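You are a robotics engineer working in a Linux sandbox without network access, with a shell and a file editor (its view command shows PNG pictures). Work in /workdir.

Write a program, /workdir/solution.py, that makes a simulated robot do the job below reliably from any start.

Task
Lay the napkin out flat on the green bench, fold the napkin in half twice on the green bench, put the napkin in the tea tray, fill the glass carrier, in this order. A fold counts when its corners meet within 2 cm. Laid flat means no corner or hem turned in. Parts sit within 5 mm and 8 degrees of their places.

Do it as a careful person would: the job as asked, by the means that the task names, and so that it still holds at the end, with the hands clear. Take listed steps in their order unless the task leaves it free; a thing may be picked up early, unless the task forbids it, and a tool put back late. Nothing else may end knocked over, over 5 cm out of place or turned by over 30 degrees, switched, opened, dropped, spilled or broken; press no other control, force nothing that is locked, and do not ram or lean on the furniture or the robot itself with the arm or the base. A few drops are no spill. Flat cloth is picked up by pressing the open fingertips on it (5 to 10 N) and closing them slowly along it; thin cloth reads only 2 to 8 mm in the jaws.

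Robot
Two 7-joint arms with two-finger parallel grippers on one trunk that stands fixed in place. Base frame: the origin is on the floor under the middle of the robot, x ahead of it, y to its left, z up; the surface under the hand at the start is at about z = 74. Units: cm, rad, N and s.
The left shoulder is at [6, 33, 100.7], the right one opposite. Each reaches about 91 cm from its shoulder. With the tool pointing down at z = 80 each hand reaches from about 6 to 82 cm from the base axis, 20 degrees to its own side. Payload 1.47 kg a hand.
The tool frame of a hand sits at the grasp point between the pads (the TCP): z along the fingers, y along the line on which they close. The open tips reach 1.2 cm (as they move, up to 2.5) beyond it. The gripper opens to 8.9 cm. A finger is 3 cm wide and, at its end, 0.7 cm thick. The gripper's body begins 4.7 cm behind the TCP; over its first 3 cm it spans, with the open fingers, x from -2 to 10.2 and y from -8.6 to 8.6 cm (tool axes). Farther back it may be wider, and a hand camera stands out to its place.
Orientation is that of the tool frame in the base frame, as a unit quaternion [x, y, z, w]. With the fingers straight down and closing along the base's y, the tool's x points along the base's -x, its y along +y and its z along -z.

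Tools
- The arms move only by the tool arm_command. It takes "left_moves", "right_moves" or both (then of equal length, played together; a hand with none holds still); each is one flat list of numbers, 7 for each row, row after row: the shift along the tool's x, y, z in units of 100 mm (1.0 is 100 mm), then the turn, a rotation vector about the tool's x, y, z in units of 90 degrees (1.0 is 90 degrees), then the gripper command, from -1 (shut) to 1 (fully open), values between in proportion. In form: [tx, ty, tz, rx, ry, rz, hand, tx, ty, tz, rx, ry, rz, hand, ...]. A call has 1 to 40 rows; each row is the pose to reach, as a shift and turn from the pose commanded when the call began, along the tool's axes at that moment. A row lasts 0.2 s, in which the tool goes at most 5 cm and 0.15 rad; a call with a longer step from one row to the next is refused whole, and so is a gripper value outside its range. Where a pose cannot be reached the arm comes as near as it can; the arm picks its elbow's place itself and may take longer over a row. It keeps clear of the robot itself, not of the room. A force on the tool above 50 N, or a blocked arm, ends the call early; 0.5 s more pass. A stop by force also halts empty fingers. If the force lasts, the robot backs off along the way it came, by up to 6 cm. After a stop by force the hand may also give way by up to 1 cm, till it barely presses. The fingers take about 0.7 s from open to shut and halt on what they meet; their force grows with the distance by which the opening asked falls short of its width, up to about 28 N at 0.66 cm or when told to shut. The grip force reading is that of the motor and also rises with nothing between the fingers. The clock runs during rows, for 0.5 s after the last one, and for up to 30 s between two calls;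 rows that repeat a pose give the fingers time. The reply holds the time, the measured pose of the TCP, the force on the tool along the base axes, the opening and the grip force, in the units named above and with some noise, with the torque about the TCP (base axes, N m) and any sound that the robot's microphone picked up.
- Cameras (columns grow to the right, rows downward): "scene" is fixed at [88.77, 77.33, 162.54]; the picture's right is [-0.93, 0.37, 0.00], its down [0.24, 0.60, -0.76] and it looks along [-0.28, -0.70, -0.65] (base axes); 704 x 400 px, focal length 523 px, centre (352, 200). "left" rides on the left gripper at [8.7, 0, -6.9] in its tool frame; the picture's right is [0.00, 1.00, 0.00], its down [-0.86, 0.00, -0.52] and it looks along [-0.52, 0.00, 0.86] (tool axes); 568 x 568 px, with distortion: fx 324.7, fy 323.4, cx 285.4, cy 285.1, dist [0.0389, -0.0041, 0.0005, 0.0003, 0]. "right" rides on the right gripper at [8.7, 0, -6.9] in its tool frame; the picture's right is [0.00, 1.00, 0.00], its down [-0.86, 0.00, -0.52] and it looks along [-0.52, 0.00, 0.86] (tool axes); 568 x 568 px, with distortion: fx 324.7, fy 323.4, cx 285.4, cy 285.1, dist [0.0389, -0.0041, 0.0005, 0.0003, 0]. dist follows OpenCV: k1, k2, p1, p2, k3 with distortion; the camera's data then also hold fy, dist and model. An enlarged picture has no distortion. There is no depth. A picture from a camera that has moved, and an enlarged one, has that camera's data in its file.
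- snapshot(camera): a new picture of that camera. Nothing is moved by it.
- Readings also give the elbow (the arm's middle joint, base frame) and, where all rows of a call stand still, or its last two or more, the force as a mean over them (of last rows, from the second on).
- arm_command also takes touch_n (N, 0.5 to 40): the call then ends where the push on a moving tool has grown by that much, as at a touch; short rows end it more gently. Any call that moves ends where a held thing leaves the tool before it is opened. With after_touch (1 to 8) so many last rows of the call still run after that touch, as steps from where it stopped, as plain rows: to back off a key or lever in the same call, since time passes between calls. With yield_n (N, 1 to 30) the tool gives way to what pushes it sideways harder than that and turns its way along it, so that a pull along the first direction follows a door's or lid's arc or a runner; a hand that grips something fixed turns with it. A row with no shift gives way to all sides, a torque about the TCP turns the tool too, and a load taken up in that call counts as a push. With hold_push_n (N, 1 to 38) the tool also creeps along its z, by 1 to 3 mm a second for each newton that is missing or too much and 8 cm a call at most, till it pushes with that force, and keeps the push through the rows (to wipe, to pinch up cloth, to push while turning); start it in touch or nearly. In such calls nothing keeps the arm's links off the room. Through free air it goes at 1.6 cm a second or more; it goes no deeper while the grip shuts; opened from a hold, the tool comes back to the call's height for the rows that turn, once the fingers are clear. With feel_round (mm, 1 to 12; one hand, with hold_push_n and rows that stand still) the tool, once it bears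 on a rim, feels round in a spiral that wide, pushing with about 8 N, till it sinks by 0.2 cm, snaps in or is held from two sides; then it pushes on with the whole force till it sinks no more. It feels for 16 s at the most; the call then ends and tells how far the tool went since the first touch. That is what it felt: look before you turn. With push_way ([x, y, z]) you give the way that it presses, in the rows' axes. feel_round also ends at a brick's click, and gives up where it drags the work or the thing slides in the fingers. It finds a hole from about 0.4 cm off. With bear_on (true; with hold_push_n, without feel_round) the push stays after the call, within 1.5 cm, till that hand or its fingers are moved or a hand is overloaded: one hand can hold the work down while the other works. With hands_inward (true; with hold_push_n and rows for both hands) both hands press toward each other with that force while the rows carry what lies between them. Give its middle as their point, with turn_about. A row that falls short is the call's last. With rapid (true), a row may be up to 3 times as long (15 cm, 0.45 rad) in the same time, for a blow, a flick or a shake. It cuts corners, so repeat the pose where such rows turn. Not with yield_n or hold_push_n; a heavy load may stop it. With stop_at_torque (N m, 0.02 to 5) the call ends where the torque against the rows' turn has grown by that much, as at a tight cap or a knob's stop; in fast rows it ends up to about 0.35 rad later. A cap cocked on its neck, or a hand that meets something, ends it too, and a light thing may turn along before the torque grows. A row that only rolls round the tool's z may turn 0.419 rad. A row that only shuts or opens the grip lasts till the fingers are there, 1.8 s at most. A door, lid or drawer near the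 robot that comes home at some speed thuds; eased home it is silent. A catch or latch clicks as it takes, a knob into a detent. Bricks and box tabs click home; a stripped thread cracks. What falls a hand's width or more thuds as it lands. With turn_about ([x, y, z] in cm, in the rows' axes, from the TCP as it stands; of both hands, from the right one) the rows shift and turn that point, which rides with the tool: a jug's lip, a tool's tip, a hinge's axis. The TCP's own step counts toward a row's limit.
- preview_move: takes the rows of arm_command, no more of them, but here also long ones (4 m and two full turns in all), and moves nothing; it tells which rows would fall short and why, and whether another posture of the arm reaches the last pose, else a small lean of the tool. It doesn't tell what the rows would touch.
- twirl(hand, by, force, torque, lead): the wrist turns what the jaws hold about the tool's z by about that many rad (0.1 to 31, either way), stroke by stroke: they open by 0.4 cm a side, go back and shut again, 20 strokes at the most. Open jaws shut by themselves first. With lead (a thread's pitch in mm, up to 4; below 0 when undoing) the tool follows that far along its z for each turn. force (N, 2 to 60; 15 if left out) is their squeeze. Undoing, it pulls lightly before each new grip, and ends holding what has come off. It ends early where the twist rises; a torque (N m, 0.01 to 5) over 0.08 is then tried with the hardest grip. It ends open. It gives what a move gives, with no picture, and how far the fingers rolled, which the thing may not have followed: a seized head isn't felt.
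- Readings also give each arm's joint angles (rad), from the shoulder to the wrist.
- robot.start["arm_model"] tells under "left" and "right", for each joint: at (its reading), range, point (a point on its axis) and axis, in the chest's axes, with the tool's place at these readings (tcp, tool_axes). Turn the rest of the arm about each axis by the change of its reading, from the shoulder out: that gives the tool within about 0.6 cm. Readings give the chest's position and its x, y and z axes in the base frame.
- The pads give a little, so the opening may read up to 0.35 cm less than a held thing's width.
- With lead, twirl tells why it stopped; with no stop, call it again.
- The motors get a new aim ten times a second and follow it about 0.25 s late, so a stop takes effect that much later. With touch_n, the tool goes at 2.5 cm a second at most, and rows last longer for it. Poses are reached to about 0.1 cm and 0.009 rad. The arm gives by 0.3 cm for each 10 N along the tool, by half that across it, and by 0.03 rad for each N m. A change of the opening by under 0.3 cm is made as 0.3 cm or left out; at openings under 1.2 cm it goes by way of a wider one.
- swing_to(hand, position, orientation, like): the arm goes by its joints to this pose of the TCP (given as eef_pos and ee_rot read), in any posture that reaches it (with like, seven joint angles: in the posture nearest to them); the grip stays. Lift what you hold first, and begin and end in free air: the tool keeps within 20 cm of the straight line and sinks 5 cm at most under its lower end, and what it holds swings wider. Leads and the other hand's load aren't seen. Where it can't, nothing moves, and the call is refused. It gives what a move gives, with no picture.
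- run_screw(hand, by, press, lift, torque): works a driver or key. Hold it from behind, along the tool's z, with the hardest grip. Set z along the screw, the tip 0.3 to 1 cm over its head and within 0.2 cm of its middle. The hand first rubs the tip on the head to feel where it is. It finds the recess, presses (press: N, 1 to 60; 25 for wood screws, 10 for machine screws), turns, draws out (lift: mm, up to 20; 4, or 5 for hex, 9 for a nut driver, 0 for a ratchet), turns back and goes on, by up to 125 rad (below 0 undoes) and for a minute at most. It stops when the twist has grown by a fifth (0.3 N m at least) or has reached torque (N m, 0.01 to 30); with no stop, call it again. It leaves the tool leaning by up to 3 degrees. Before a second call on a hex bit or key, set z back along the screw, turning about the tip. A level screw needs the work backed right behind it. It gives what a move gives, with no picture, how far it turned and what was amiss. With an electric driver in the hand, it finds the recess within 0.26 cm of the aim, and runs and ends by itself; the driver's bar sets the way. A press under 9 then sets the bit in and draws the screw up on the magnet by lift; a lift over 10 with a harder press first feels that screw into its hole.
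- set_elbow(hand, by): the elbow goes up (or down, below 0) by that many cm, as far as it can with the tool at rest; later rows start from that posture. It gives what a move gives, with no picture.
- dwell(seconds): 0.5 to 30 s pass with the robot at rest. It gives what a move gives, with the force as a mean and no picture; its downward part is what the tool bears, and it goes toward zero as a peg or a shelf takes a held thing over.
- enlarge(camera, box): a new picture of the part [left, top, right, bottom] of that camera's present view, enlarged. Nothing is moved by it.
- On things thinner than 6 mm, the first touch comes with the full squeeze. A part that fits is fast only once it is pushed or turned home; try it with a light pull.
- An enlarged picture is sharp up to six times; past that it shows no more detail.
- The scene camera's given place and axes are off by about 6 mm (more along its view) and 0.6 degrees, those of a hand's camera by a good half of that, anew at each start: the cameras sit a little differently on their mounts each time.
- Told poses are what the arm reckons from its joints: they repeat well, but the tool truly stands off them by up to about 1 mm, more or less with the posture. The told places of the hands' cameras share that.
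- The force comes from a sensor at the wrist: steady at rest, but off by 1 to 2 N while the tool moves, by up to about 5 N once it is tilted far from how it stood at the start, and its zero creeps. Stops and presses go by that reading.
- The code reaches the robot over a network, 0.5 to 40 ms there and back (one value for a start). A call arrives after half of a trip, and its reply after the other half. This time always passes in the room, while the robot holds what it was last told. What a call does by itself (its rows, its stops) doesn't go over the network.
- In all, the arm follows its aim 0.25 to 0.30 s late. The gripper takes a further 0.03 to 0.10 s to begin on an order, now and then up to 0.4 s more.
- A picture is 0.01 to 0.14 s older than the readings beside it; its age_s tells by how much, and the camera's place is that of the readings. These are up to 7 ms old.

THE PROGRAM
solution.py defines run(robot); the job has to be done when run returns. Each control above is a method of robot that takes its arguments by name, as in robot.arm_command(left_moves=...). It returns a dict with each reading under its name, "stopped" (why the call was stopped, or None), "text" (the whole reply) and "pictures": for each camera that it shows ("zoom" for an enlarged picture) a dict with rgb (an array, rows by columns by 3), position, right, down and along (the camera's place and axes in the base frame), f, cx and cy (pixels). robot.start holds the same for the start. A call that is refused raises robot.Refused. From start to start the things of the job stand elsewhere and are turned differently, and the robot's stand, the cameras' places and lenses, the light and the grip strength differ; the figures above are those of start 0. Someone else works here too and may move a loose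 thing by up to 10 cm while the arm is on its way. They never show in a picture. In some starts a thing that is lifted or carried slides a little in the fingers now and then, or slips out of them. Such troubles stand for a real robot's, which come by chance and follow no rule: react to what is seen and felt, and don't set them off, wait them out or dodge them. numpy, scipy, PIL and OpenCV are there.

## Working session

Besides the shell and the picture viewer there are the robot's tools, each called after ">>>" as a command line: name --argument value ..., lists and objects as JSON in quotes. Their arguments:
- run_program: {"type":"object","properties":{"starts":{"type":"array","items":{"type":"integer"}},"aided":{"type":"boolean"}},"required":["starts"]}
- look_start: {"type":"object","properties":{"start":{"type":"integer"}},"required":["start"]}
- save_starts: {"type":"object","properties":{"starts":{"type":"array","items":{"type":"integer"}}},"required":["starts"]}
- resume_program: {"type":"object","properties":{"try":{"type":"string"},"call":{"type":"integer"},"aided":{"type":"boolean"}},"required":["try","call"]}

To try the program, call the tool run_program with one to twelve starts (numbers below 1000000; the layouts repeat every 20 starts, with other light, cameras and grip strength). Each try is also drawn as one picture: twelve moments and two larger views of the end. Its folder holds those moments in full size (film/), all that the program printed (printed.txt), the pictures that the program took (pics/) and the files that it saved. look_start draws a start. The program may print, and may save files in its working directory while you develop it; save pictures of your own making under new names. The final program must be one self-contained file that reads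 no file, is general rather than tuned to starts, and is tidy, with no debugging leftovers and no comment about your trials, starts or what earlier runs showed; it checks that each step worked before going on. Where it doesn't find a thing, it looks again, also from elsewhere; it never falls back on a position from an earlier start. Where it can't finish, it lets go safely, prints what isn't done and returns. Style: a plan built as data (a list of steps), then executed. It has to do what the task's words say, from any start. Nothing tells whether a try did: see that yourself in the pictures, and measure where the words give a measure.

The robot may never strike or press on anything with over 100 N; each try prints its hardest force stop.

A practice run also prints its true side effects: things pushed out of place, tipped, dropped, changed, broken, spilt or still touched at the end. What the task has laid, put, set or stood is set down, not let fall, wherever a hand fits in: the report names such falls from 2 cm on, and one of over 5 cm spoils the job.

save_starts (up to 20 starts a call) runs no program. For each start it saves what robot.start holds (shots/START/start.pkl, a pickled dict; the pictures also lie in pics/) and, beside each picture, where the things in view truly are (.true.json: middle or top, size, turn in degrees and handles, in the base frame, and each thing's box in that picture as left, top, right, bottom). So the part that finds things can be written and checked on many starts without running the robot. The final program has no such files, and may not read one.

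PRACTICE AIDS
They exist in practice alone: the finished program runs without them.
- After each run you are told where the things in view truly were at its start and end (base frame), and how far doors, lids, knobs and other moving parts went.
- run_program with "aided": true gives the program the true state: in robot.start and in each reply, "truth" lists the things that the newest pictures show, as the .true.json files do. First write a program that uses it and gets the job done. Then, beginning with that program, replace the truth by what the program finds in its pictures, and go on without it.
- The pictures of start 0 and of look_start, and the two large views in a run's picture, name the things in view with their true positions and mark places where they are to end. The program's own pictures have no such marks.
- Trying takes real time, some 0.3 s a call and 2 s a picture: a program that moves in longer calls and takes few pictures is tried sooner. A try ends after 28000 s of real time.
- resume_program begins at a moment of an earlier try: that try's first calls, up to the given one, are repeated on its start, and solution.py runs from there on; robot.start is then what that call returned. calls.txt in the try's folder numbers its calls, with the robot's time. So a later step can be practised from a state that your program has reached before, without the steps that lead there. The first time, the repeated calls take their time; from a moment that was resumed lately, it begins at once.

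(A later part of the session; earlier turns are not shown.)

```bash
cd /workdir && cat parts/p8_napkin.py
```

```text
# ---------------------------------------------------------------- laying the napkin out
BACK = 0.7          # a hand lands this far inward, so that the cloth outside its fingers is not turned under
BULGE = -40.0       # folds come out evenest where the weave bulges this way: ahead and to the right


@dataclass
class Lay:
    """A way to lay the napkin down: the holds, the heading of the drag and the hands' yaws in it."""
    holds: dict
    cost: float
    uses: dict = None       # for each hand, how often in a row the napkin was laid down by that place
    by_hem: bool = False    # whether the holds are the two ends of one hem
    way: float = None
    yaws: dict = None


def are_neighbours(a, b):
    """Whether two tips look like the two ends of one hem."""
    return (None not in (a.missing, b.missing) or None not in (a.shared, b.shared)
            or a.is_corner and b.is_corner and sum(a.stripes + b.stripes) % 2 == 1
            and 20 < norm(a.xy - b.xy) < NAPKIN + 2.5)


def shared_hem(tip, other):
    """Which hem of a corner leads to its neighbour: by the stripes, or else by the way that it points."""
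    if tip.shared is not None:
        return tip.shared
    if tip.missing is None and sum(tip.stripes) == 1:
        return tip.stripes.index(sum(other.stripes) // 2)
    return min((0, 1), key=lambda side: abs(wrap(heading(other.xy - tip.xy) - tip.hems[side])))


class Spreader:
    """Lifts the napkin by the best corners in sight and drags it down onto the bench, till it lies flat."""

    def __init__(self, arms, bench):
        self.arms, self.bench, self.fingers = arms, bench, Fingers(arms, bench)
        self.held = {}              # the holds that hands still have
        self.failed = []            # the hands and tips of pinches that came to nothing
        self.used = []              # where the hands were after the last lay, and how often in a row they held there
        self.quarters = 0           # how often the napkin may still be turned by a quarter
        self.flings = 0             # how often the napkin was laid down since it was last let go
        self.touches = []           # what was done to smooth it since then
        self.centre, self.turn = None, 0.0

    def lay_flat(self):
        self.held, self.touches, self.quarters = self.fingers.still_held(self.held), [], 4
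        for attempt in range(70):
            cloth = self.bench.see_napkin("left" if "right" in self.held else "right", whole=not self.held)
            self.centre, self.turn = self.bench.free_spot()
            remedy = self.remedy(cloth, slack=0.9 + 0.02 * max(0, attempt - 20))
            trace("REMEDY", remedy and remedy.__name__, self.touches.count(remedy))  # DBG
            if remedy is None:
                return
            if DBG["t"] > EXP["until"]: break  # DBG
            if remedy == self.lay_anew or self.touches.count(remedy) == 2:
                self.lay_anew(cloth)
            else:
                self.touches.append(remedy)
                remedy(cloth)
        raise Failure("the napkin did not come to lie flat")

    def remedy(self, cloth, slack):
        """What the napkin needs next; None if it lies flat, square and clear of other things."""
        if self.held or cloth.area < 0.88 * NAPKIN ** 2 or cloth.worst_corner().missing > 2.9:
            return self.lay_anew
        trace("   worst", cloth.worst_corner().due, cloth.worst_corner().missing, bool(cloth.weave))  # DBG
        if self.quarters > 0 and self.wanted_turn(cloth):
            return self.turn_round
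        if cloth.worst_corner().missing > slack:
            return self.unroll
        middle, turn, _ = cloth.frame(0)
        posts = self.bench.posts()
        crowded = (square_distance(posts[:, :2], middle, turn, NAPKIN / 2) < posts[:, 2]).any()
        if crowded and abs((self.centre - middle) @ unit(turn + 90)) > 1.0:
            return self.draw_aside
        if self.square_up not in self.touches or slack < cloth.stray() < 1.5:
            return self.square_up
        if cloth.stray() > slack:
            return self.lay_anew
        trace("   skew", cloth.weave.skew)  # DBG
        return self.unshear if abs(cloth.weave.skew) > 0.6 and self.touches.count(self.unshear) < 2 else None

    def wanted_turn(self, cloth):
        """By how many degrees the spread-out napkin had better be turned before it is folded."""
        if cloth.weave: trace("   bulge", cloth.weave.bulge * 2, cloth.weave.margins)  # DBG
        return 90 * round(wrap(BULGE + cloth.frame(0)[1] - heading(cloth.weave.bulge)) / 90) if cloth.weave else 0

    def turn_round(self, cloth):
        """Lay the napkin down again by the hem at its left or right."""
        self.touches, self.quarters = [], self.quarters - 1
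        hems = list(self.hems(cloth))
        lay = self.cheapest(hems, cloth, self.wanted_turn(cloth)) or self.cheapest(hems, cloth, 180)
        if lay:
            self.take_and_lay(lay)
            if self.held:
                self.let_go(self.held)

    def lay_anew(self, cloth):
        """Take the next step toward having the napkin by two corners and laying it down."""
        self.touches = []
        lay = self.cheapest(self.pairs(cloth), cloth)
        if self.held and self.flings < 2 and not (lay and lay.by_hem):
            self.lay_by_one()
        elif lay and self.flings < 7 and all(lay.holds.get(hand) is self.held[hand] for hand in self.held):
            self.take_and_lay(lay)
        elif self.held:
            self.let_go(self.held)
        else:
            raise Failure("no part of the napkin is in reach")

    def unfold(self, cloth, upper, other, aside=None):
        """Lay a folded napkin down open by two corners, after taking the upper one aside if it covers the other."""
        self.centre, self.turn = self.bench.free_spot()
        if aside is not None:
            upper = self.peel(upper, aside)
        lay = upper and self.cheapest([(0.0, upper, other)], cloth)
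        if lay and all(lay.holds[hand] is hold for hand, hold in self.held.items()):
            self.take_and_lay(lay)
        self.held = {hand: replace(hold, tip=replace(hold.tip, shared=None)) for hand, hold in self.held.items()}

    def peel(self, tip, aside):
        """Pinch the top layer's corner with the right hand and take it aside. Returns it as it is then, or None."""
        for deeper in (0.0, 1.0, 2.0):
            holds = self.fingers.options("right", replace(tip, xy=tip.xy - deeper * unit(tip.outward)))
            hold = max((hold for hold in holds if hold.way == tip.hems[0] + 180),
                       key=lambda hold: hold.pose.yaw, default=None)
            if hold and self.fingers.approach({"right": hold}) and self.fingers.pinch({"right": hold}):
                self.held = {"right": hold}
                self.arms.move({"right": self.arms.pose("right").over(6)},
                               {"right": tips_pose("right", aside, 12, hold.pose.yaw - 90)}, step=3.5)
                trace_truth("   peeled")  # DBG
                self.note_holds()
                break
        return self.held["right"].tip if self.held else None

    def let_go(self, hands, pull=0.0):
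        self.fingers.iron({hand: self.held.pop(hand) for hand in list(hands)}, pull)
        self.flings *= bool(self.held)

    def note_holds(self):
        self.held = {hand: hold.carried_to(self.arms.pose(hand))
                     for hand, hold in self.fingers.still_held(self.held).items()}

    def take_and_lay(self, lay):
        new = {hand: hold for hand, hold in lay.holds.items() if hand not in self.held}
        reached = self.fingers.approach(new)
        aimed = {hand: self.fingers.aim(hand, hold) if reached else None for hand, hold in new.items()}
        if None not in aimed.values():
            self.held.update(self.fingers.pinch(aimed))
        self.note_holds()
        self.failed += [(hand, hold.tip.xy) for hand, hold in new.items() if hand not in self.held
                        and (aimed[hand] is None or None not in aimed.values())]
        if len(self.held) == len(lay.holds):
            self.failed, self.used = [], []
            if len(lay.holds) == 1 or not self.lay_by_two(replace(lay, holds=self.held)) and self.held:
                self.lay_by_one()
            self.bench.napkin = self.centre

    def square_up(self, cloth):
        """Press on the corners, two at a time, and draw them out to those of a square."""
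        tips = cloth.corners()
        corners = np.array([tip.xy for tip in tips])
        centre = corners.mean(0)
        turn = wrap(heading(corners - centre) - (135, 225, 315, 45)).mean()
        ahead = np.clip((self.centre - centre) @ unit(turn), -5, 5)
        goals = square(centre + ahead * unit(turn), turn, NAPKIN / 2 + 0.3)
        inward = square(0, turn, -1) * [[1.1 if tip.missing < 0.9 else 2.4] for tip in tips]
        for ends, way in [((0, 1), turn + 180), ((3, 2), turn)][::-1 if ahead > 0 else 1]:
            self.fingers.stroke({hand: (corners[end] + inward[end], goals[end] + inward[end] + 0.2 * unit(way))
                                 for hand, end in zip(HANDS, ends)})
            corners, ahead = corners + ahead * unit(turn), 0.0

    def unshear(self, cloth):
        """Draw out the shorter diagonal of the napkin."""
        corners, skew = cloth.weave.corners, cloth.weave.skew
        ways = unit(heading(corners - corners.mean(0)))
        starts = corners - 4.5 * ways
        self.fingers.stroke({hand: (starts[end], starts[end] + (abs(skew) / 4 + 0.6) * ways[end])
                             for hand, end in zip(HANDS, (3, 1) if skew > 0 else (0, 2))}, 6)

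    def unroll(self, cloth):
        """Wipe a corner that is turned in outward."""
        tip = cloth.worst_corner()
        way, length = heading(tip.due - cloth.centre), min(OPEN, 2 * tip.missing + 3.6)
        holds = [(hand, hold) for hand, turn in itertools.product(HANDS, (90, 270))
                 if (hold := self.fingers.pressing(hand, tip.due - length / 2 * unit(way), way + turn, length))]
        if holds:
            hand, hold = min(holds, key=lambda entry: entry[1].cost + abs(entry[1].pose.yaw - 150) / 200
                             + 0.5 * (entry[0] == "left"))
            trace("   wipe", hand, hold.pose.numbers, way)  # DBG
            self.fingers.wipe(hand, replace(hold, way=way))

    def draw_aside(self, cloth):
        """Slide the napkin sideways to its free spot, by two places of the hem that leads."""
        middle, turn, _ = cloth.frame(0)
        shift = (self.centre - middle) @ unit(turn + 90)
        hand = "left" if shift > 0 else "right"
        for ahead in (9, -9):
            start = middle + ahead * unit(turn) + SIDE[hand] * (NAPKIN / 2 - 3.5) * unit(turn + 90)
            self.fingers.stroke({hand: (start, start + shift * unit(turn + 90))})

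    def hems(self, cloth):
        """The pairs of neighbouring corners of a napkin that is nearly spread out, each with a price."""
        corners = [next((hold.tip for hold in self.held.values() if norm(hold.tip.xy - corner.xy) < 7), corner)
                   for corner in cloth.corners()]
        for a, b in zip(corners, np.roll(corners, 1)):
            alike = a.is_corner and b.is_corner and sum(a.stripes + b.stripes) % 2 == 0
            if are_neighbours(a, b):
                yield a.doubt + b.doubt + 2 * alike + max(0.0, 32 - norm(a.xy - b.xy)) / 2, a, b

    def pairs(self, cloth):
        """Pairs of tips to lift the napkin by, each with a price; a tip and None for one hand."""
        own = [hold.tip for hold in self.held.values()]
        tips = own + [tip for tip in cloth.tips() if all(norm(tip.xy - other.xy) > 9 for other in own)]
        if cloth.area > 0.72 * NAPKIN ** 2:
            yield from self.hems(cloth)
        for a, b in itertools.product([tip for tip in tips if tip.is_corner or tip in own], tips + cloth.edges()):
            apart = norm(a.xy - b.xy)
            if are_neighbours(a, b):
                yield 2 + a.doubt + b.doubt + max(0.0, 32 - apart) / 3, a, b
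            elif 25 < apart < 48:
                yield 16 + a.doubt + b.doubt / 2 + max(0.0, 36 - apart) / 3 + b.opening / 30, a, b
        for tip in [] if own else tips + cloth.edges():
            yield 30 + (tip.doubt if tip.is_corner else 20 - norm(tip.xy - cloth.centre) / 3), tip, None

    def cheapest(self, pairs, cloth, turn=0):
        """The cheapest lay by one of these pairs that the arms can do, or None. It helps with a turn, if given."""
        best = Lay({}, np.inf)
        for price, a, b in sorted(pairs, key=lambda pair: pair[0]):
            for ends in ((a, b), (b, a)):
                tips = {hand: tip for hand, tip in zip(HANDS, ends) if tip is not None}
                kept = {hand: hold for hand, hold in self.held.items() if tips[hand] is hold.tip}
                cost = price + 4 * ("right" not in tips) + 5 * (len(kept) < len(self.held))
                if b is not None:
                    swing = wrap(90 - heading(ends[0].xy - ends[1].xy))
                    helps = not turn or abs(wrap(turn - swing)) < abs(turn) - 45
                    cost += abs(swing) / 60 if abs(swing) < 150 and helps else np.inf
                if cost >= best.cost:
                    continue
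                options = [[kept[hand]] if hand in kept else self.fingers.options(hand, tip)
                           for hand, tip in tips.items()]
                lays = [self.priced(dict(zip(tips, holds)), cost, cloth) for holds in itertools.product(*options)]
                for lay in sorted(lays, key=lambda lay: lay.cost):
                    if lay.cost < best.cost and (b is None or self.path(lay)):
                        best = lay
        if best.holds: trace("holds", best.cost, best.way, "hem" if best.by_hem else "any", {h: (k.tip.xy, round(k.tip.match, 2), k.tip.stripes, k.pose.numbers[3:6].round(), round(k.way)) for h, k in best.holds.items()}, best.yaws)  # DBG
        return best if best.holds else None

    def priced(self, holds, cost, cloth):
        """The lay that goes with some holds. Jaws that close across the hem would crease all of it."""
        cost += sum(hold.cost for hold in holds.values())
        cost += sum(6 for hand, place in self.failed if hand in holds and norm(holds[hand].tip.xy - place) < 2)
        # If a hem or corner did not get the napkin open, it may be a fold that only looks like one.
        uses = {hand: max((count for place, count in self.used if norm(hold.tip.xy - place) < 9), default=0)
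                for hand, hold in holds.items()}
        worn = min(uses.values()) + max(0, max(uses.values()) - 2) / 2
        cost += (1.5 if cloth.area > 0.93 * NAPKIN ** 2 else 5.0) * worn
        if len(holds) == 1:
            return Lay(holds, cost)
        left, right = (holds[hand].tip for hand in HANDS)
        across, by_hem = 90 + wrap(heading(left.xy - right.xy) - 90), are_neighbours(left, right)
        inward = (cloth.centre - left.xy) @ unit(across - 90) > 0
        if by_hem and shared_hem(left, right) != shared_hem(right, left):
            inward = shared_hem(left, right) == 0
        way, yaws = self.turn + 180 * inward, {}
        cost += 2.5 * (inward and cloth.area > 0.8 * NAPKIN ** 2)       # the outward drag has the longer run-up
        for hand, tip, other, side in zip(HANDS, (left, right), (right, left), (1, -1)):
            turn = self.turn + 90 - across
            if by_hem:      # the corner's own hem turns into the line between the hands
                turn += wrap(heading(other.xy - tip.xy) - tip.hems[shared_hem(tip, other)])
            wanted = holds[hand].pose.yaw + turn
            limits = bearing(hand, self.centre + 13 * side * unit(self.turn + 90)) + np.array([42, 318])
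            yaws[hand] = float(np.clip(wanted, *limits))
            cost += (abs(wanted - yaws[hand]) + abs(wrap(yaws[hand] - self.turn, 180))) / 30 + abs(turn) / 300
        return Lay(holds, cost, uses, by_hem, way, yaws)

    def path(self, lay, span=None):
        """The stops that lift the napkin by two holds and those that lay it down; None if there is no way."""
        holds, way, line = lay.holds, lay.way, self.turn + 90
        shut = {hand: hold.with_jaws(hold.pose, 0.0) for hand, hold in holds.items()}
        left, right = (shut[hand].tip[:2] for hand in HANDS)
        span = span or float(np.clip(norm(left - right) - 1.0, 20.0, 28.0))
        outside = np.array([turned(holds[hand].tip.xy - shut[hand].tip[:2], lay.yaws[hand] - shut[hand].yaw)
                            for hand in HANDS]) * lay.by_hem
        ahead, aside = np.clip(outside @ unit(way), 1.5, 4.0), -outside.mean(0) @ unit(line)
        length = 30.0 - ahead.mean() if lay.by_hem else 30.0
        offsets = {hand: side * span / 2 * unit(line) + (ahead.mean() - gap) * unit(way)
                   for hand, side, gap in zip(HANDS, (1, -1), ahead)}

        def poses(middle, height, turn=0.0, yaws=lay.yaws):
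            return {hand: tips_pose(hand, middle + turned(offset, turn), height, yaws[hand])
                    for hand, offset in offsets.items()}

        for shift in sorted(np.arange(-3, 5, 0.5), key=abs):
            end = self.centre + (NAPKIN / 2 - ahead.mean()) * unit(way) + (aside - shift) * unit(line)
            landing = {hand: self.landing(hand, holds[hand], end + offsets[hand], lay.yaws[hand]) for hand in holds}
            if None not in landing.values():
                break
        else:
            return None
        run = next((run for run in range(40, 26, -1) if (end - run * unit(way))[0] > 24 and all(
            within_reach(*entry) for entry in poses(end - run * unit(way), length + 3).items())), None)
        if run is None:
            return None
        rise = [{hand: leant_to_reach(hand, pose.over(12)) for hand, pose in shut.items()}]
        for share in (0.33, 0.66, 1):
            rise.append(poses(between((left + right) / 2, self.centre + aside * unit(line), share),
                              min(length + 5, between(18, 1.6 * length, share)),
                              (1 - share) * wrap(heading(left - right) - line),
                              {hand: between(shut[hand].yaw, lay.yaws[hand], share) for hand in holds}))
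        # The hanging napkin is swung outward and drawn back fast, so that its lower hem lands trailing.
        swing = ((run, length + 3, max(2, round((run - 14) / 8.5))), (run - 11, length + 2, 1),
                 (0.6 * run - 1, length - 9, 1), (0.2 * run + 5, 12, 1))
        down = [{**poses(end - rest * unit(way), height), "rows": rows, "step": 14.8}
                for rest, height, rows in swing]
        landed = {hand: pose.over(0.6).but(xy=pose.xy - BACK * holds[hand].outward(pose))
                  for hand, pose in landing.items()}
        down += [{**{hand: pose.over(4) for hand, pose in landing.items()}, "step": 2.5}, {**landed, "step": 1.2}]
        opened = {hand: hold.pose for hand, hold in holds.items()}
        coming = [{**opened, hand: leant_to_reach(hand, opened[hand].over(height))}
                  for hand in HANDS for height in (6, 18) if holds[HANDS[hand == "left"]] in self.held.values()
                  and hand not in self.held]
        if min(gap_between(stop) for stop in [opened, shut, *coming, *rise, down[0], landed]) < 2.0:
            return None
        self.run = run  # DBG
        return rise, down

    def landing(self, hand, hold, xy, yaw):
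        """The pose, if any, in which a shut hand can press its pleat on the bench at xy and open."""
        opened = hold.with_jaws(Pose(*xy, 0, yaw, grip=0.0), hold.pose.grip + SPREAD)
        room = self.fingers.pressing(hand, opened.xy, yaw, opened.grip)
        fits = room and abs(room.pose.yaw - yaw) < 1 and self.bench.surface(xy) == BENCH
        return hold.with_jaws(room.pose, 0.0) if fits else None

    def lay_by_two(self, lay):
        """Let the napkin hang from both hands, draw it taut and drag it down. False if that went wrong."""
        arms, line = self.arms, unit(self.turn + 90)
        path = self.path(lay)
        done = path is not None and not arms.move(*path[0]) and all(map(arms.holds, HANDS))
        if done:
            arms.move({hand: arms.pose(hand).but(xy=arms.pose(hand).xy + 7 * side * line)
                       for hand, side in zip(HANDS, (1, -1))}, step=1.0, touch_n=2.5)
            taut = (arms.pose("left").tip - arms.pose("right").tip)[:2] @ line
            trace("   taut", taut, "run", self.run, [arms.width(h) for h in HANDS])  # DBG
            trace_truth("   hung")  # DBG
            rise, down = self.path(lay, float(np.clip(taut - 0.8, 20.0, 31.0))) or path
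            done = not arms.move(rise[-1], *down, fast=True) and all(map(arms.holds, HANDS))
            trace_truth("   laid %s" % [arms.pose(h).tip[:2].round(1) for h in HANDS])  # DBG
        self.note_holds()
        self.used = [(hold.tip.xy, lay.uses[hand] + 1) for hand, hold in self.held.items()]
        if done and lay.by_hem:
            self.let_go(HANDS, BACK + 0.8)
        elif done:
            best = max(HANDS, key=lambda hand: self.held[hand].tip.match)
            self.flings += 2
            self.let_go([hand for hand in HANDS if hand != best or not self.held[best].tip.is_corner])
        elif len(self.held) == 2:
            self.fingers.give_up()
            self.held = {}
        return done

    def lay_by_one(self):
        """Let the napkin hang from one hand and drag it down slantwise, for the other hand to take."""
        (hand, hold), = self.held.items()
        arms, side = self.arms, SIDE[hand]
        other, length = HANDS[hand == "left"], 43.5
        way = self.turn + 180 - side * (28 if hand == "right" else 12)
        end = self.centre + 13.5 * unit(self.turn + 180) + side * (11 if hand == "right" else 6) * unit(self.turn + 90)
        yaw = hold.pose.yaw + wrap(way - hold.tip.outward + (0, 70, -70)[self.flings % 3])
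        yaw = np.clip(yaw, *(bearing(hand, end) + np.array([50, 310])))
        self.flings, self.used = self.flings + 1, []
        run = next((run for run in range(54, 30, -1)
                    if within_reach(hand, tips_pose(hand, end - run * unit(way), length + 1.5, yaw))), 30)
        arms.park(other)
        start = arms.pose(hand)
        stopped = arms.move({hand: leant_to_reach(hand, start.but(z=start.z + 12))},
                            {hand: tips_pose(hand, self.centre, length + 4, yaw)}, step=7.0, fast=True)
        down = [{hand: tips_pose(hand, end - rest * unit(way), height, yaw), "step": step} for rest, height, step
                in ((run, length + 1.5, 11), (run / 2 + 2, length / 2 + 3, 11), (6, 6, 11), (0, 4, 2.5))]
        stopped = stopped or arms.move(*down, fast=True)
        trace_truth("   kite %s run %d" % (self.flings, run))  # DBG
        self.note_holds()
        if stopped:
            self.fingers.give_up()
            self.held = {}
```

```bash
cd /workdir && cat parts/p9_fold.py
```

```text
# ---------------------------------------------------------------- folding the napkin and moving it
RUN = 23.0                          # length of the drag that lays a fold down
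FOLD_PINCH, GATHER = 3.6, 6.8       # openings of the jaws for the first fold and for the second
LEAD = (0.25, 0.1)                  # how far beyond the middle line the fingers take the napkin for them
TOP_LAYER = {1: (16.4, NAPKIN), 2: (16.3, 16.3)}    # its size after one fold and after two


def are_workable(poses):
    return all(within_reach(*entry) for entry in poses.items()) and gap_between(poses) > 2.0


class Folder:
    """Folds the napkin by lifting it at its middle line and drawing it down with both halves trailing."""

    def __init__(self, arms, bench, spreader):
        self.arms, self.bench, self.spreader, self.fingers = arms, bench, spreader, spreader.fingers
        self.folds = 0              # how many it has; 0 also while it is lifted
        self.ahead = None           # heading from the first fold to the hems
        self.margins = None         # those of the weave at the far left corner, which stays on top
        self.seen = []              # the newest views of the folded napkin
        self.tops = []              # and those that show a smooth top layer, each with its weave

    def take(self, holds, pinch, least, most):
        """Pinch pleats, and smooth them away again if one is too thin or too thick. True if they are held."""
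        if not self.fingers.approach(holds):
            raise Failure("the hands did not get over the napkin")
        if len(pinch(holds)) == len(holds) and all(least < self.arms.width(hand) < most for hand in holds):
            return True
        trace("   AGAIN", [self.arms.width(h) for h in holds])  # DBG
        self.fingers.smooth(holds)
        self.arms.withdraw()
        return False

    def carry(self, *stops, **options):
        if self.arms.move(*stops, **options) or not all(self.arms.holds(hand) for hand in HANDS if hand in stops[0]):
            raise Failure("the napkin slipped from the fingers or caught on something")

    def drape_poses(self, holds, middle, way, height, trail=0.0):
        """The poses of two hands that hold a fold across a way, with its middle at a place and height."""
        left, right = (holds[hand].pose.tip[:2] for hand in HANDS)
        turn = wrap(way - 90 - heading(left - right), 180)
        half = norm(left - right) / 2 * unit(heading(left - right) + turn)
        return {hand: tips_pose(hand, middle + SIDE[hand] * half, height, hold.pose.yaw + turn, 0.0,
                                turned(hold.pose.lean, turn) - trail * hold.trail * unit(way))
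                for hand, hold in holds.items()}

    def runway(self, holds, wish, way, width, slant=0.0):
        """The place nearest to a wish at which a drag along a way can end, with room for cloth and hands."""
        posts, pleat = self.bench.posts(), holds["left"].pleat
        axes, best = unit(way + np.array([0, 90])), (np.inf, None)
        for shift in sorted(itertools.product(np.arange(-8, 9), np.arange(-3, 3.1, 0.5)), key=norm):
            end = wish + shift @ axes
            local = np.abs((posts[:, :2] - end) @ axes.T + ((RUN - pleat) / 2, 0)) - ((RUN + pleat) / 2 + 1, width / 2)
            room = (norm(np.maximum(local, 0)) + np.minimum(local.max(1), 0) - posts[:, 2]).min()
            cost = 0.2 * norm(shift) + max(0.0, 1.0 - room)
            if cost >= best[0]:
                continue
            low = [self.drape_poses(holds, end + ahead * unit(way), way, 0.4) for ahead in (-4, 0, pleat + 0.5)]
            room = min(clearance(pose.but(grip=3.0), posts) for stop in low for pose in stop.values())
            low.append(self.drape_poses(holds, end, way, 0.4, 1))
            room = min(room, *(clearance(pose, posts) for pose in low[-1].values()))
            cost += 4 * max(0.0, 0.9 - room)
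            high = self.drape_poses(holds, end - RUN * unit(way + slant), way, NAPKIN / 2 - pleat + 3)
            if cost < best[0] and room > 0.2 and all(map(are_workable, low + [high])):
                best = (cost, end)
        trace("   runway", best, wish)  # DBG
        return best[1]

    def drape(self, holds, end, way, slant=0.0):
        """Let the napkin hang from its pleats, then draw it down toward end, flat enough to sweep the hems back."""
        arms, pleat = self.arms, holds["left"].pleat
        left, right = (holds[hand].pose.tip[:2] for hand in HANDS)
        hang, folds, self.folds = NAPKIN / 2 - pleat, self.folds, 0
        swing, drag = wrap(heading(left - right) + 90 - way, 180), unit(way + slant)
        self.carry(*(self.drape_poses(holds, between((left + right) / 2, end - RUN * drag, share),
                                      way + (1 - share) * swing, height)
                     for share, height in ((0, 7), (0.4, hang), (1, hang + 3))), step=3.5)
        arms.reading = arms.robot.dwell(seconds=1.0)
        trace_gaps("   hung way %.0f" % way)  # DBG
        self.carry(*(self.drape_poses(holds, end - rest * drag, way, height, trail) for rest, height, trail
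                     in ((RUN - 1, hang + 1.2, 0), (12, hang - 2.3, 0), (2, 1.6, 1), (0, 0.4, 1))), step=2.0)
        trace_gaps("   landed")  # DBG
        self.lay_over(self.drape_poses(holds, end, way, 0.4), way, pleat)
        self.folds, self.bench.napkin = folds + 1, end - (NAPKIN / 4 - pleat) * unit(way)

    def lay_over(self, poses, way, pleat):
        """Open the jaws a little, push the standing pleats over forward and press them down."""
        def shifted(ahead, up):
            return {hand: tips_pose(hand, pose.tip[:2] + ahead * unit(way), 0.35 + up, pose.yaw, 3.0, pose.lean)
                    for hand, pose in poses.items()}

        ajar = {hand: self.arms.pose(hand).but(grip=1.6).over(0.3) for hand in HANDS}
        self.arms.move({**ajar, "rows": 3}, shifted(0, 0.1), shifted(0.5, 0.6 * pleat),
                       shifted(1.5 + 0.6 * pleat, 0.45 * pleat), shifted(1.5 + 0.7 * pleat, 0.1), step=0.9)
        self.arms.move(shifted(1.5 + 0.7 * pleat, 5.0))
        self.arms.withdraw()

    def fold_once(self):
        for again, inside in enumerate((2.5, 2.5, 2.9, 2.1, 3.3)):
            weaves = [cloth.weave for cloth in self.bench.see_both_ways(44, BENCH + 0.2) if cloth.weave]
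            trace("   weaves", [(len(w.found), w.margins, w.at((0, 0))) for w in weaves])  # DBG
            if not weaves:
                raise Failure("the napkin does not lie smooth")
            self.margins, (centre, self.ahead) = weaves[0].margins, self.bench.free_spot()
            holds = {}
            for hand in HANDS:
                ins = (EXP["ins"], 4.7 - EXP["ins"])[again] if hand == "left" and again < 2 else inside
                points = [(ahead + LEAD[0], SIDE[hand] * (NAPKIN / 2 - ins)) for ahead in (-3, 0, 3)]
                near, middle, far = np.mean([weave.at(points) for weave in weaves], 0)
                holds[hand] = self.fingers.pressing(hand, middle, heading(far - near) + 180 - 90 * SIDE[hand] + (hand == "left") * EXP["yaw1"],
                                                    FOLD_PINCH, play=0.0)
            if None not in holds.values():
                end = self.runway(holds, centre - 14 * unit(self.ahead), self.ahead + 180, NAPKIN)
                if end is not None and self.take(holds, self.fingers.pinch, 0.175, 0.5):
                    return self.drape(holds, end, self.ahead + 180)
        raise Failure("the fingers got no even hold on the napkin's middle")

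    def fold_again(self):
        for at_fold, at_hems in ((2.4, EXP["hems"]), (2.9, 2.2)):
            if not self.tops:
                raise Failure("the folded napkin does not lie smooth")
            outline = np.vstack(self.outlines())
            beside = outline[np.abs(outline[:, 1] + NAPKIN / 2) < 4, 0]
            fold, hems = np.median(beside[beside < -8]), min(0.0, np.median(beside[beside > -8]))
            lines = {"left": (fold + at_fold, LEAD[1] + 0.2), "right": (hems - at_hems, LEAD[1])}
            lines = {hand: self.top_at([(ahead, lead - NAPKIN / 2 + aside) for aside in (-3.4, 0, 3.4)])
                     for hand, (ahead, lead) in lines.items()}
            trace("   sides", fold, hems, [(l[1], heading(l[2] - l[0])) for l in lines.values()])  # DBG
            holds, end = self.second_holds(lines)
            if self.take(holds, self.fingers.gather, 0.225, 0.5):
                return self.drape(holds, end, self.ahead - 90, -EXP["beta"])
            self.look()
        raise Failure("the fingers got no even hold on the folded napkin")

    def second_holds(self, lines):
        """Holds with the jaws closing along these lines, the left hand leant under the right; and the drag's end."""
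        for lean in (28, 31, 34):
            holds = {hand: self.fingers.pressing(hand, middle, heading(left - right) - 90 * SIDE[hand] - EXP["alpha"], GATHER,
                                                 [lean * (hand == "left")], 0)
                     for hand, (right, middle, left) in lines.items()}
            if None not in holds.values() and are_workable({hand: hold.pose for hand, hold in holds.items()}):
                middle, way = np.mean([hold.pose.tip[:2] for hold in holds.values()], 0), self.ahead - 90
                holds["right"].trail = 45.0
                end = self.runway(holds, middle + 7 * unit(way), way, NAPKIN / 2 + 2, -EXP["beta"])
                if end is not None:
                    return holds, end
        raise Failure("there is no room for the second fold")

    def frame(self, way):
        return [np.mean(values, 0) for values in zip(*(cloth.frame(way) for cloth in self.seen))]

    def shift(self, goal, square_to):
        """Gather the folded napkin beside its fold, draw it down at a goal and smooth it there."""
        arms, floor = self.arms, self.bench.surface(goal) - BENCH
        middle, turn, size = self.frame(self.ahead - 90)
        offset = (size[0] / 2 - 1.6 - OPEN / 2) * unit(turn) + 2.0 * unit(turn + 90)
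        hold = self.fingers.pressing("right", middle + offset, turn - 90, OPEN, play=0.0)
        self.folds = 0
        if hold is None:
            raise Failure("there is no room to take the folded napkin")
        hold.way = turn     # the finger nearer to the corners stays where it is, so that they stay together
        if not self.take({"right": hold}, self.fingers.gather, 0.1, OPEN):
            raise Failure("the fingers got no hold on the folded napkin")
        swing = wrap(square_to - turn, 90)
        start, way = arms.pose("right"), turn + swing
        end = goal + turned(offset, swing) - (hold.pleat - 1) * unit(way)

        def at(ahead, height):
            return {"right": tips_pose("right", end + ahead * unit(way), floor + height, hold.pose.yaw + swing)}

        self.carry(*({"right": start.but(xy=start.xy - back * unit(turn)).over(height)}
                     for back, height in ((2, 4), (4, 10.5))), step=2.0)
        trace_gaps("   up")  # DBG
        # The tray's rim sweeps the hanging corners back, and the step back at the end turns the fold forward.
        descent = ((-18, 10), (-13, 7.5), (-9, 6.5), (-3.5, 4.9)) if floor else ((-9, 10), (-3.5, 5.6))
        self.carry(at(*descent[0]), step=3.0)
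        self.carry(*(at(*stop) for stop in descent[1:]), at(1, 2.2), at(0, 0.7), step=1.2)
        trace_gaps("   landed %s" % arms.force("right"))  # DBG
        self.fingers.smooth({"right": hold})
        self.folds, self.ahead, self.bench.napkin = 2, way + 90, goal

    def put_in_tray(self):
        self.shift(self.bench.tray[:2], self.bench.tray[2])

    def look(self):
        """Look at the folded napkin and read the weave of its top layer."""
        z = self.bench.surface(self.bench.napkin) + 0.3 + 0.1 * self.folds
        view = (43, z) if self.folds == 1 else (32, z, 4 * unit(self.ahead + 45))
        self.seen = self.bench.see_both_ways(*view)
        self.ahead = self.frame(self.ahead)[1]
        self.tops = [(cloth, weave) for cloth in self.seen
                     if (weave := cloth.top_layer(self.ahead, self.margins, np.array(TOP_LAYER[self.folds])))]
        dump_views("strip" if self.folds == 1 else "stack" if z < BENCH + 0.7 else "tray", self.seen, self.ahead + 90 + 90 * self.folds, self.margins)  # DBG
        trace_fold("fold%d" % self.folds if z < BENCH + 0.7 else "tray", self.seen[0], self.ahead + 90 + 90 * self.folds)  # DBG

    def top_at(self, points):
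        """The places of points of the top layer, given from its far left corner."""
        return np.mean([weave.at(points) for _, weave in self.tops], 0)

    def outlines(self):
        """The outline in each view, as points given in the same way."""
        return [weave.local(cloth.outline) for cloth, weave in self.tops]

    def gap(self):
        """How far apart the corners seem to lie that should meet, judged from the outline round the top layer."""
        if not self.tops:
            return np.inf
        ends = [self.outlines()]
        if self.folds == 1:
            ends.append([outline * (1, -1) - (0, NAPKIN) for outline in ends[0]])
        return max(map(self.gap_at, ends))

    def gap_at(self, outlines):
        """The gap at the top layer's corner, from outlines that are given from there."""
        def measure(ahead, left):
            near = (ahead > -5) & (ahead < -1) & (left < -8) & (left > -20)
            return (ahead[left > -5].max(initial=-5), left[ahead > -5].max(initial=-5),
                    -ahead[left > -9].min(initial=0), -np.median(np.r_[left[near], -NAPKIN]),
                    -(ahead + left).max() / math.sqrt(2))

        # A lower layer that is too long shows beside the top one. One that is too short makes the top one longer.
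        ahead, left, depth, width, dent = np.mean([measure(*outline.T) for outline in outlines], 0)
        trace("   gap_at", self.folds, ahead, left, depth, width, dent)  # DBG
        spread = (max(0.0, ahead) + 2 * max(0.0, depth - 17.0),
                  max(0.0, left) + 1.8 * max(0.0, width - 16.45) * (self.folds == 2))
        return norm(spread) + max(0.0, dent - (0.3 if self.folds == 2 else 0.9))

    def lay_out(self):
        """Lay the napkin out flat, after opening it if it is folded."""
        if self.folds == 2 and self.bench.surface(self.bench.napkin) > BENCH:
            self.shift(*self.bench.free_spot())
            self.look()
        folds, self.folds = self.folds, 0
        if folds == 2:
            self.open_stack()
        elif folds == 1 and self.tops:
            self.open_strip()
        self.spreader.lay_flat()

    def open_strip(self):
        left, right = self.top_at([(0, 0), (0, -NAPKIN)])
        self.spreader.unfold(self.seen[0], Tip(left, (self.ahead + 180, self.ahead + 270), match=1.0, shared=1),
                             Tip(right, (self.ahead + 90, self.ahead + 180), match=1.0, shared=0))

    def open_stack(self):
        middle, turn, _ = self.frame(self.ahead)
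        axes, outer = unit(turn + np.array([0, 90])), self.seen[0].ends_of_side(turn)[1]
        top = self.top_at((0, 0)) if self.tops else None
        if top is None or norm(top - outer) > 3:
            top = outer - (0.8, 1.2) @ axes
        upper, other = (Tip(xy, (turn + 180, turn + 270), match=1.0, shared=0)
                        for xy in (top, outer - (0.8, 0.8) @ axes))
        self.spreader.unfold(self.seen[0], upper, other, middle - 11 * axes[1])
```

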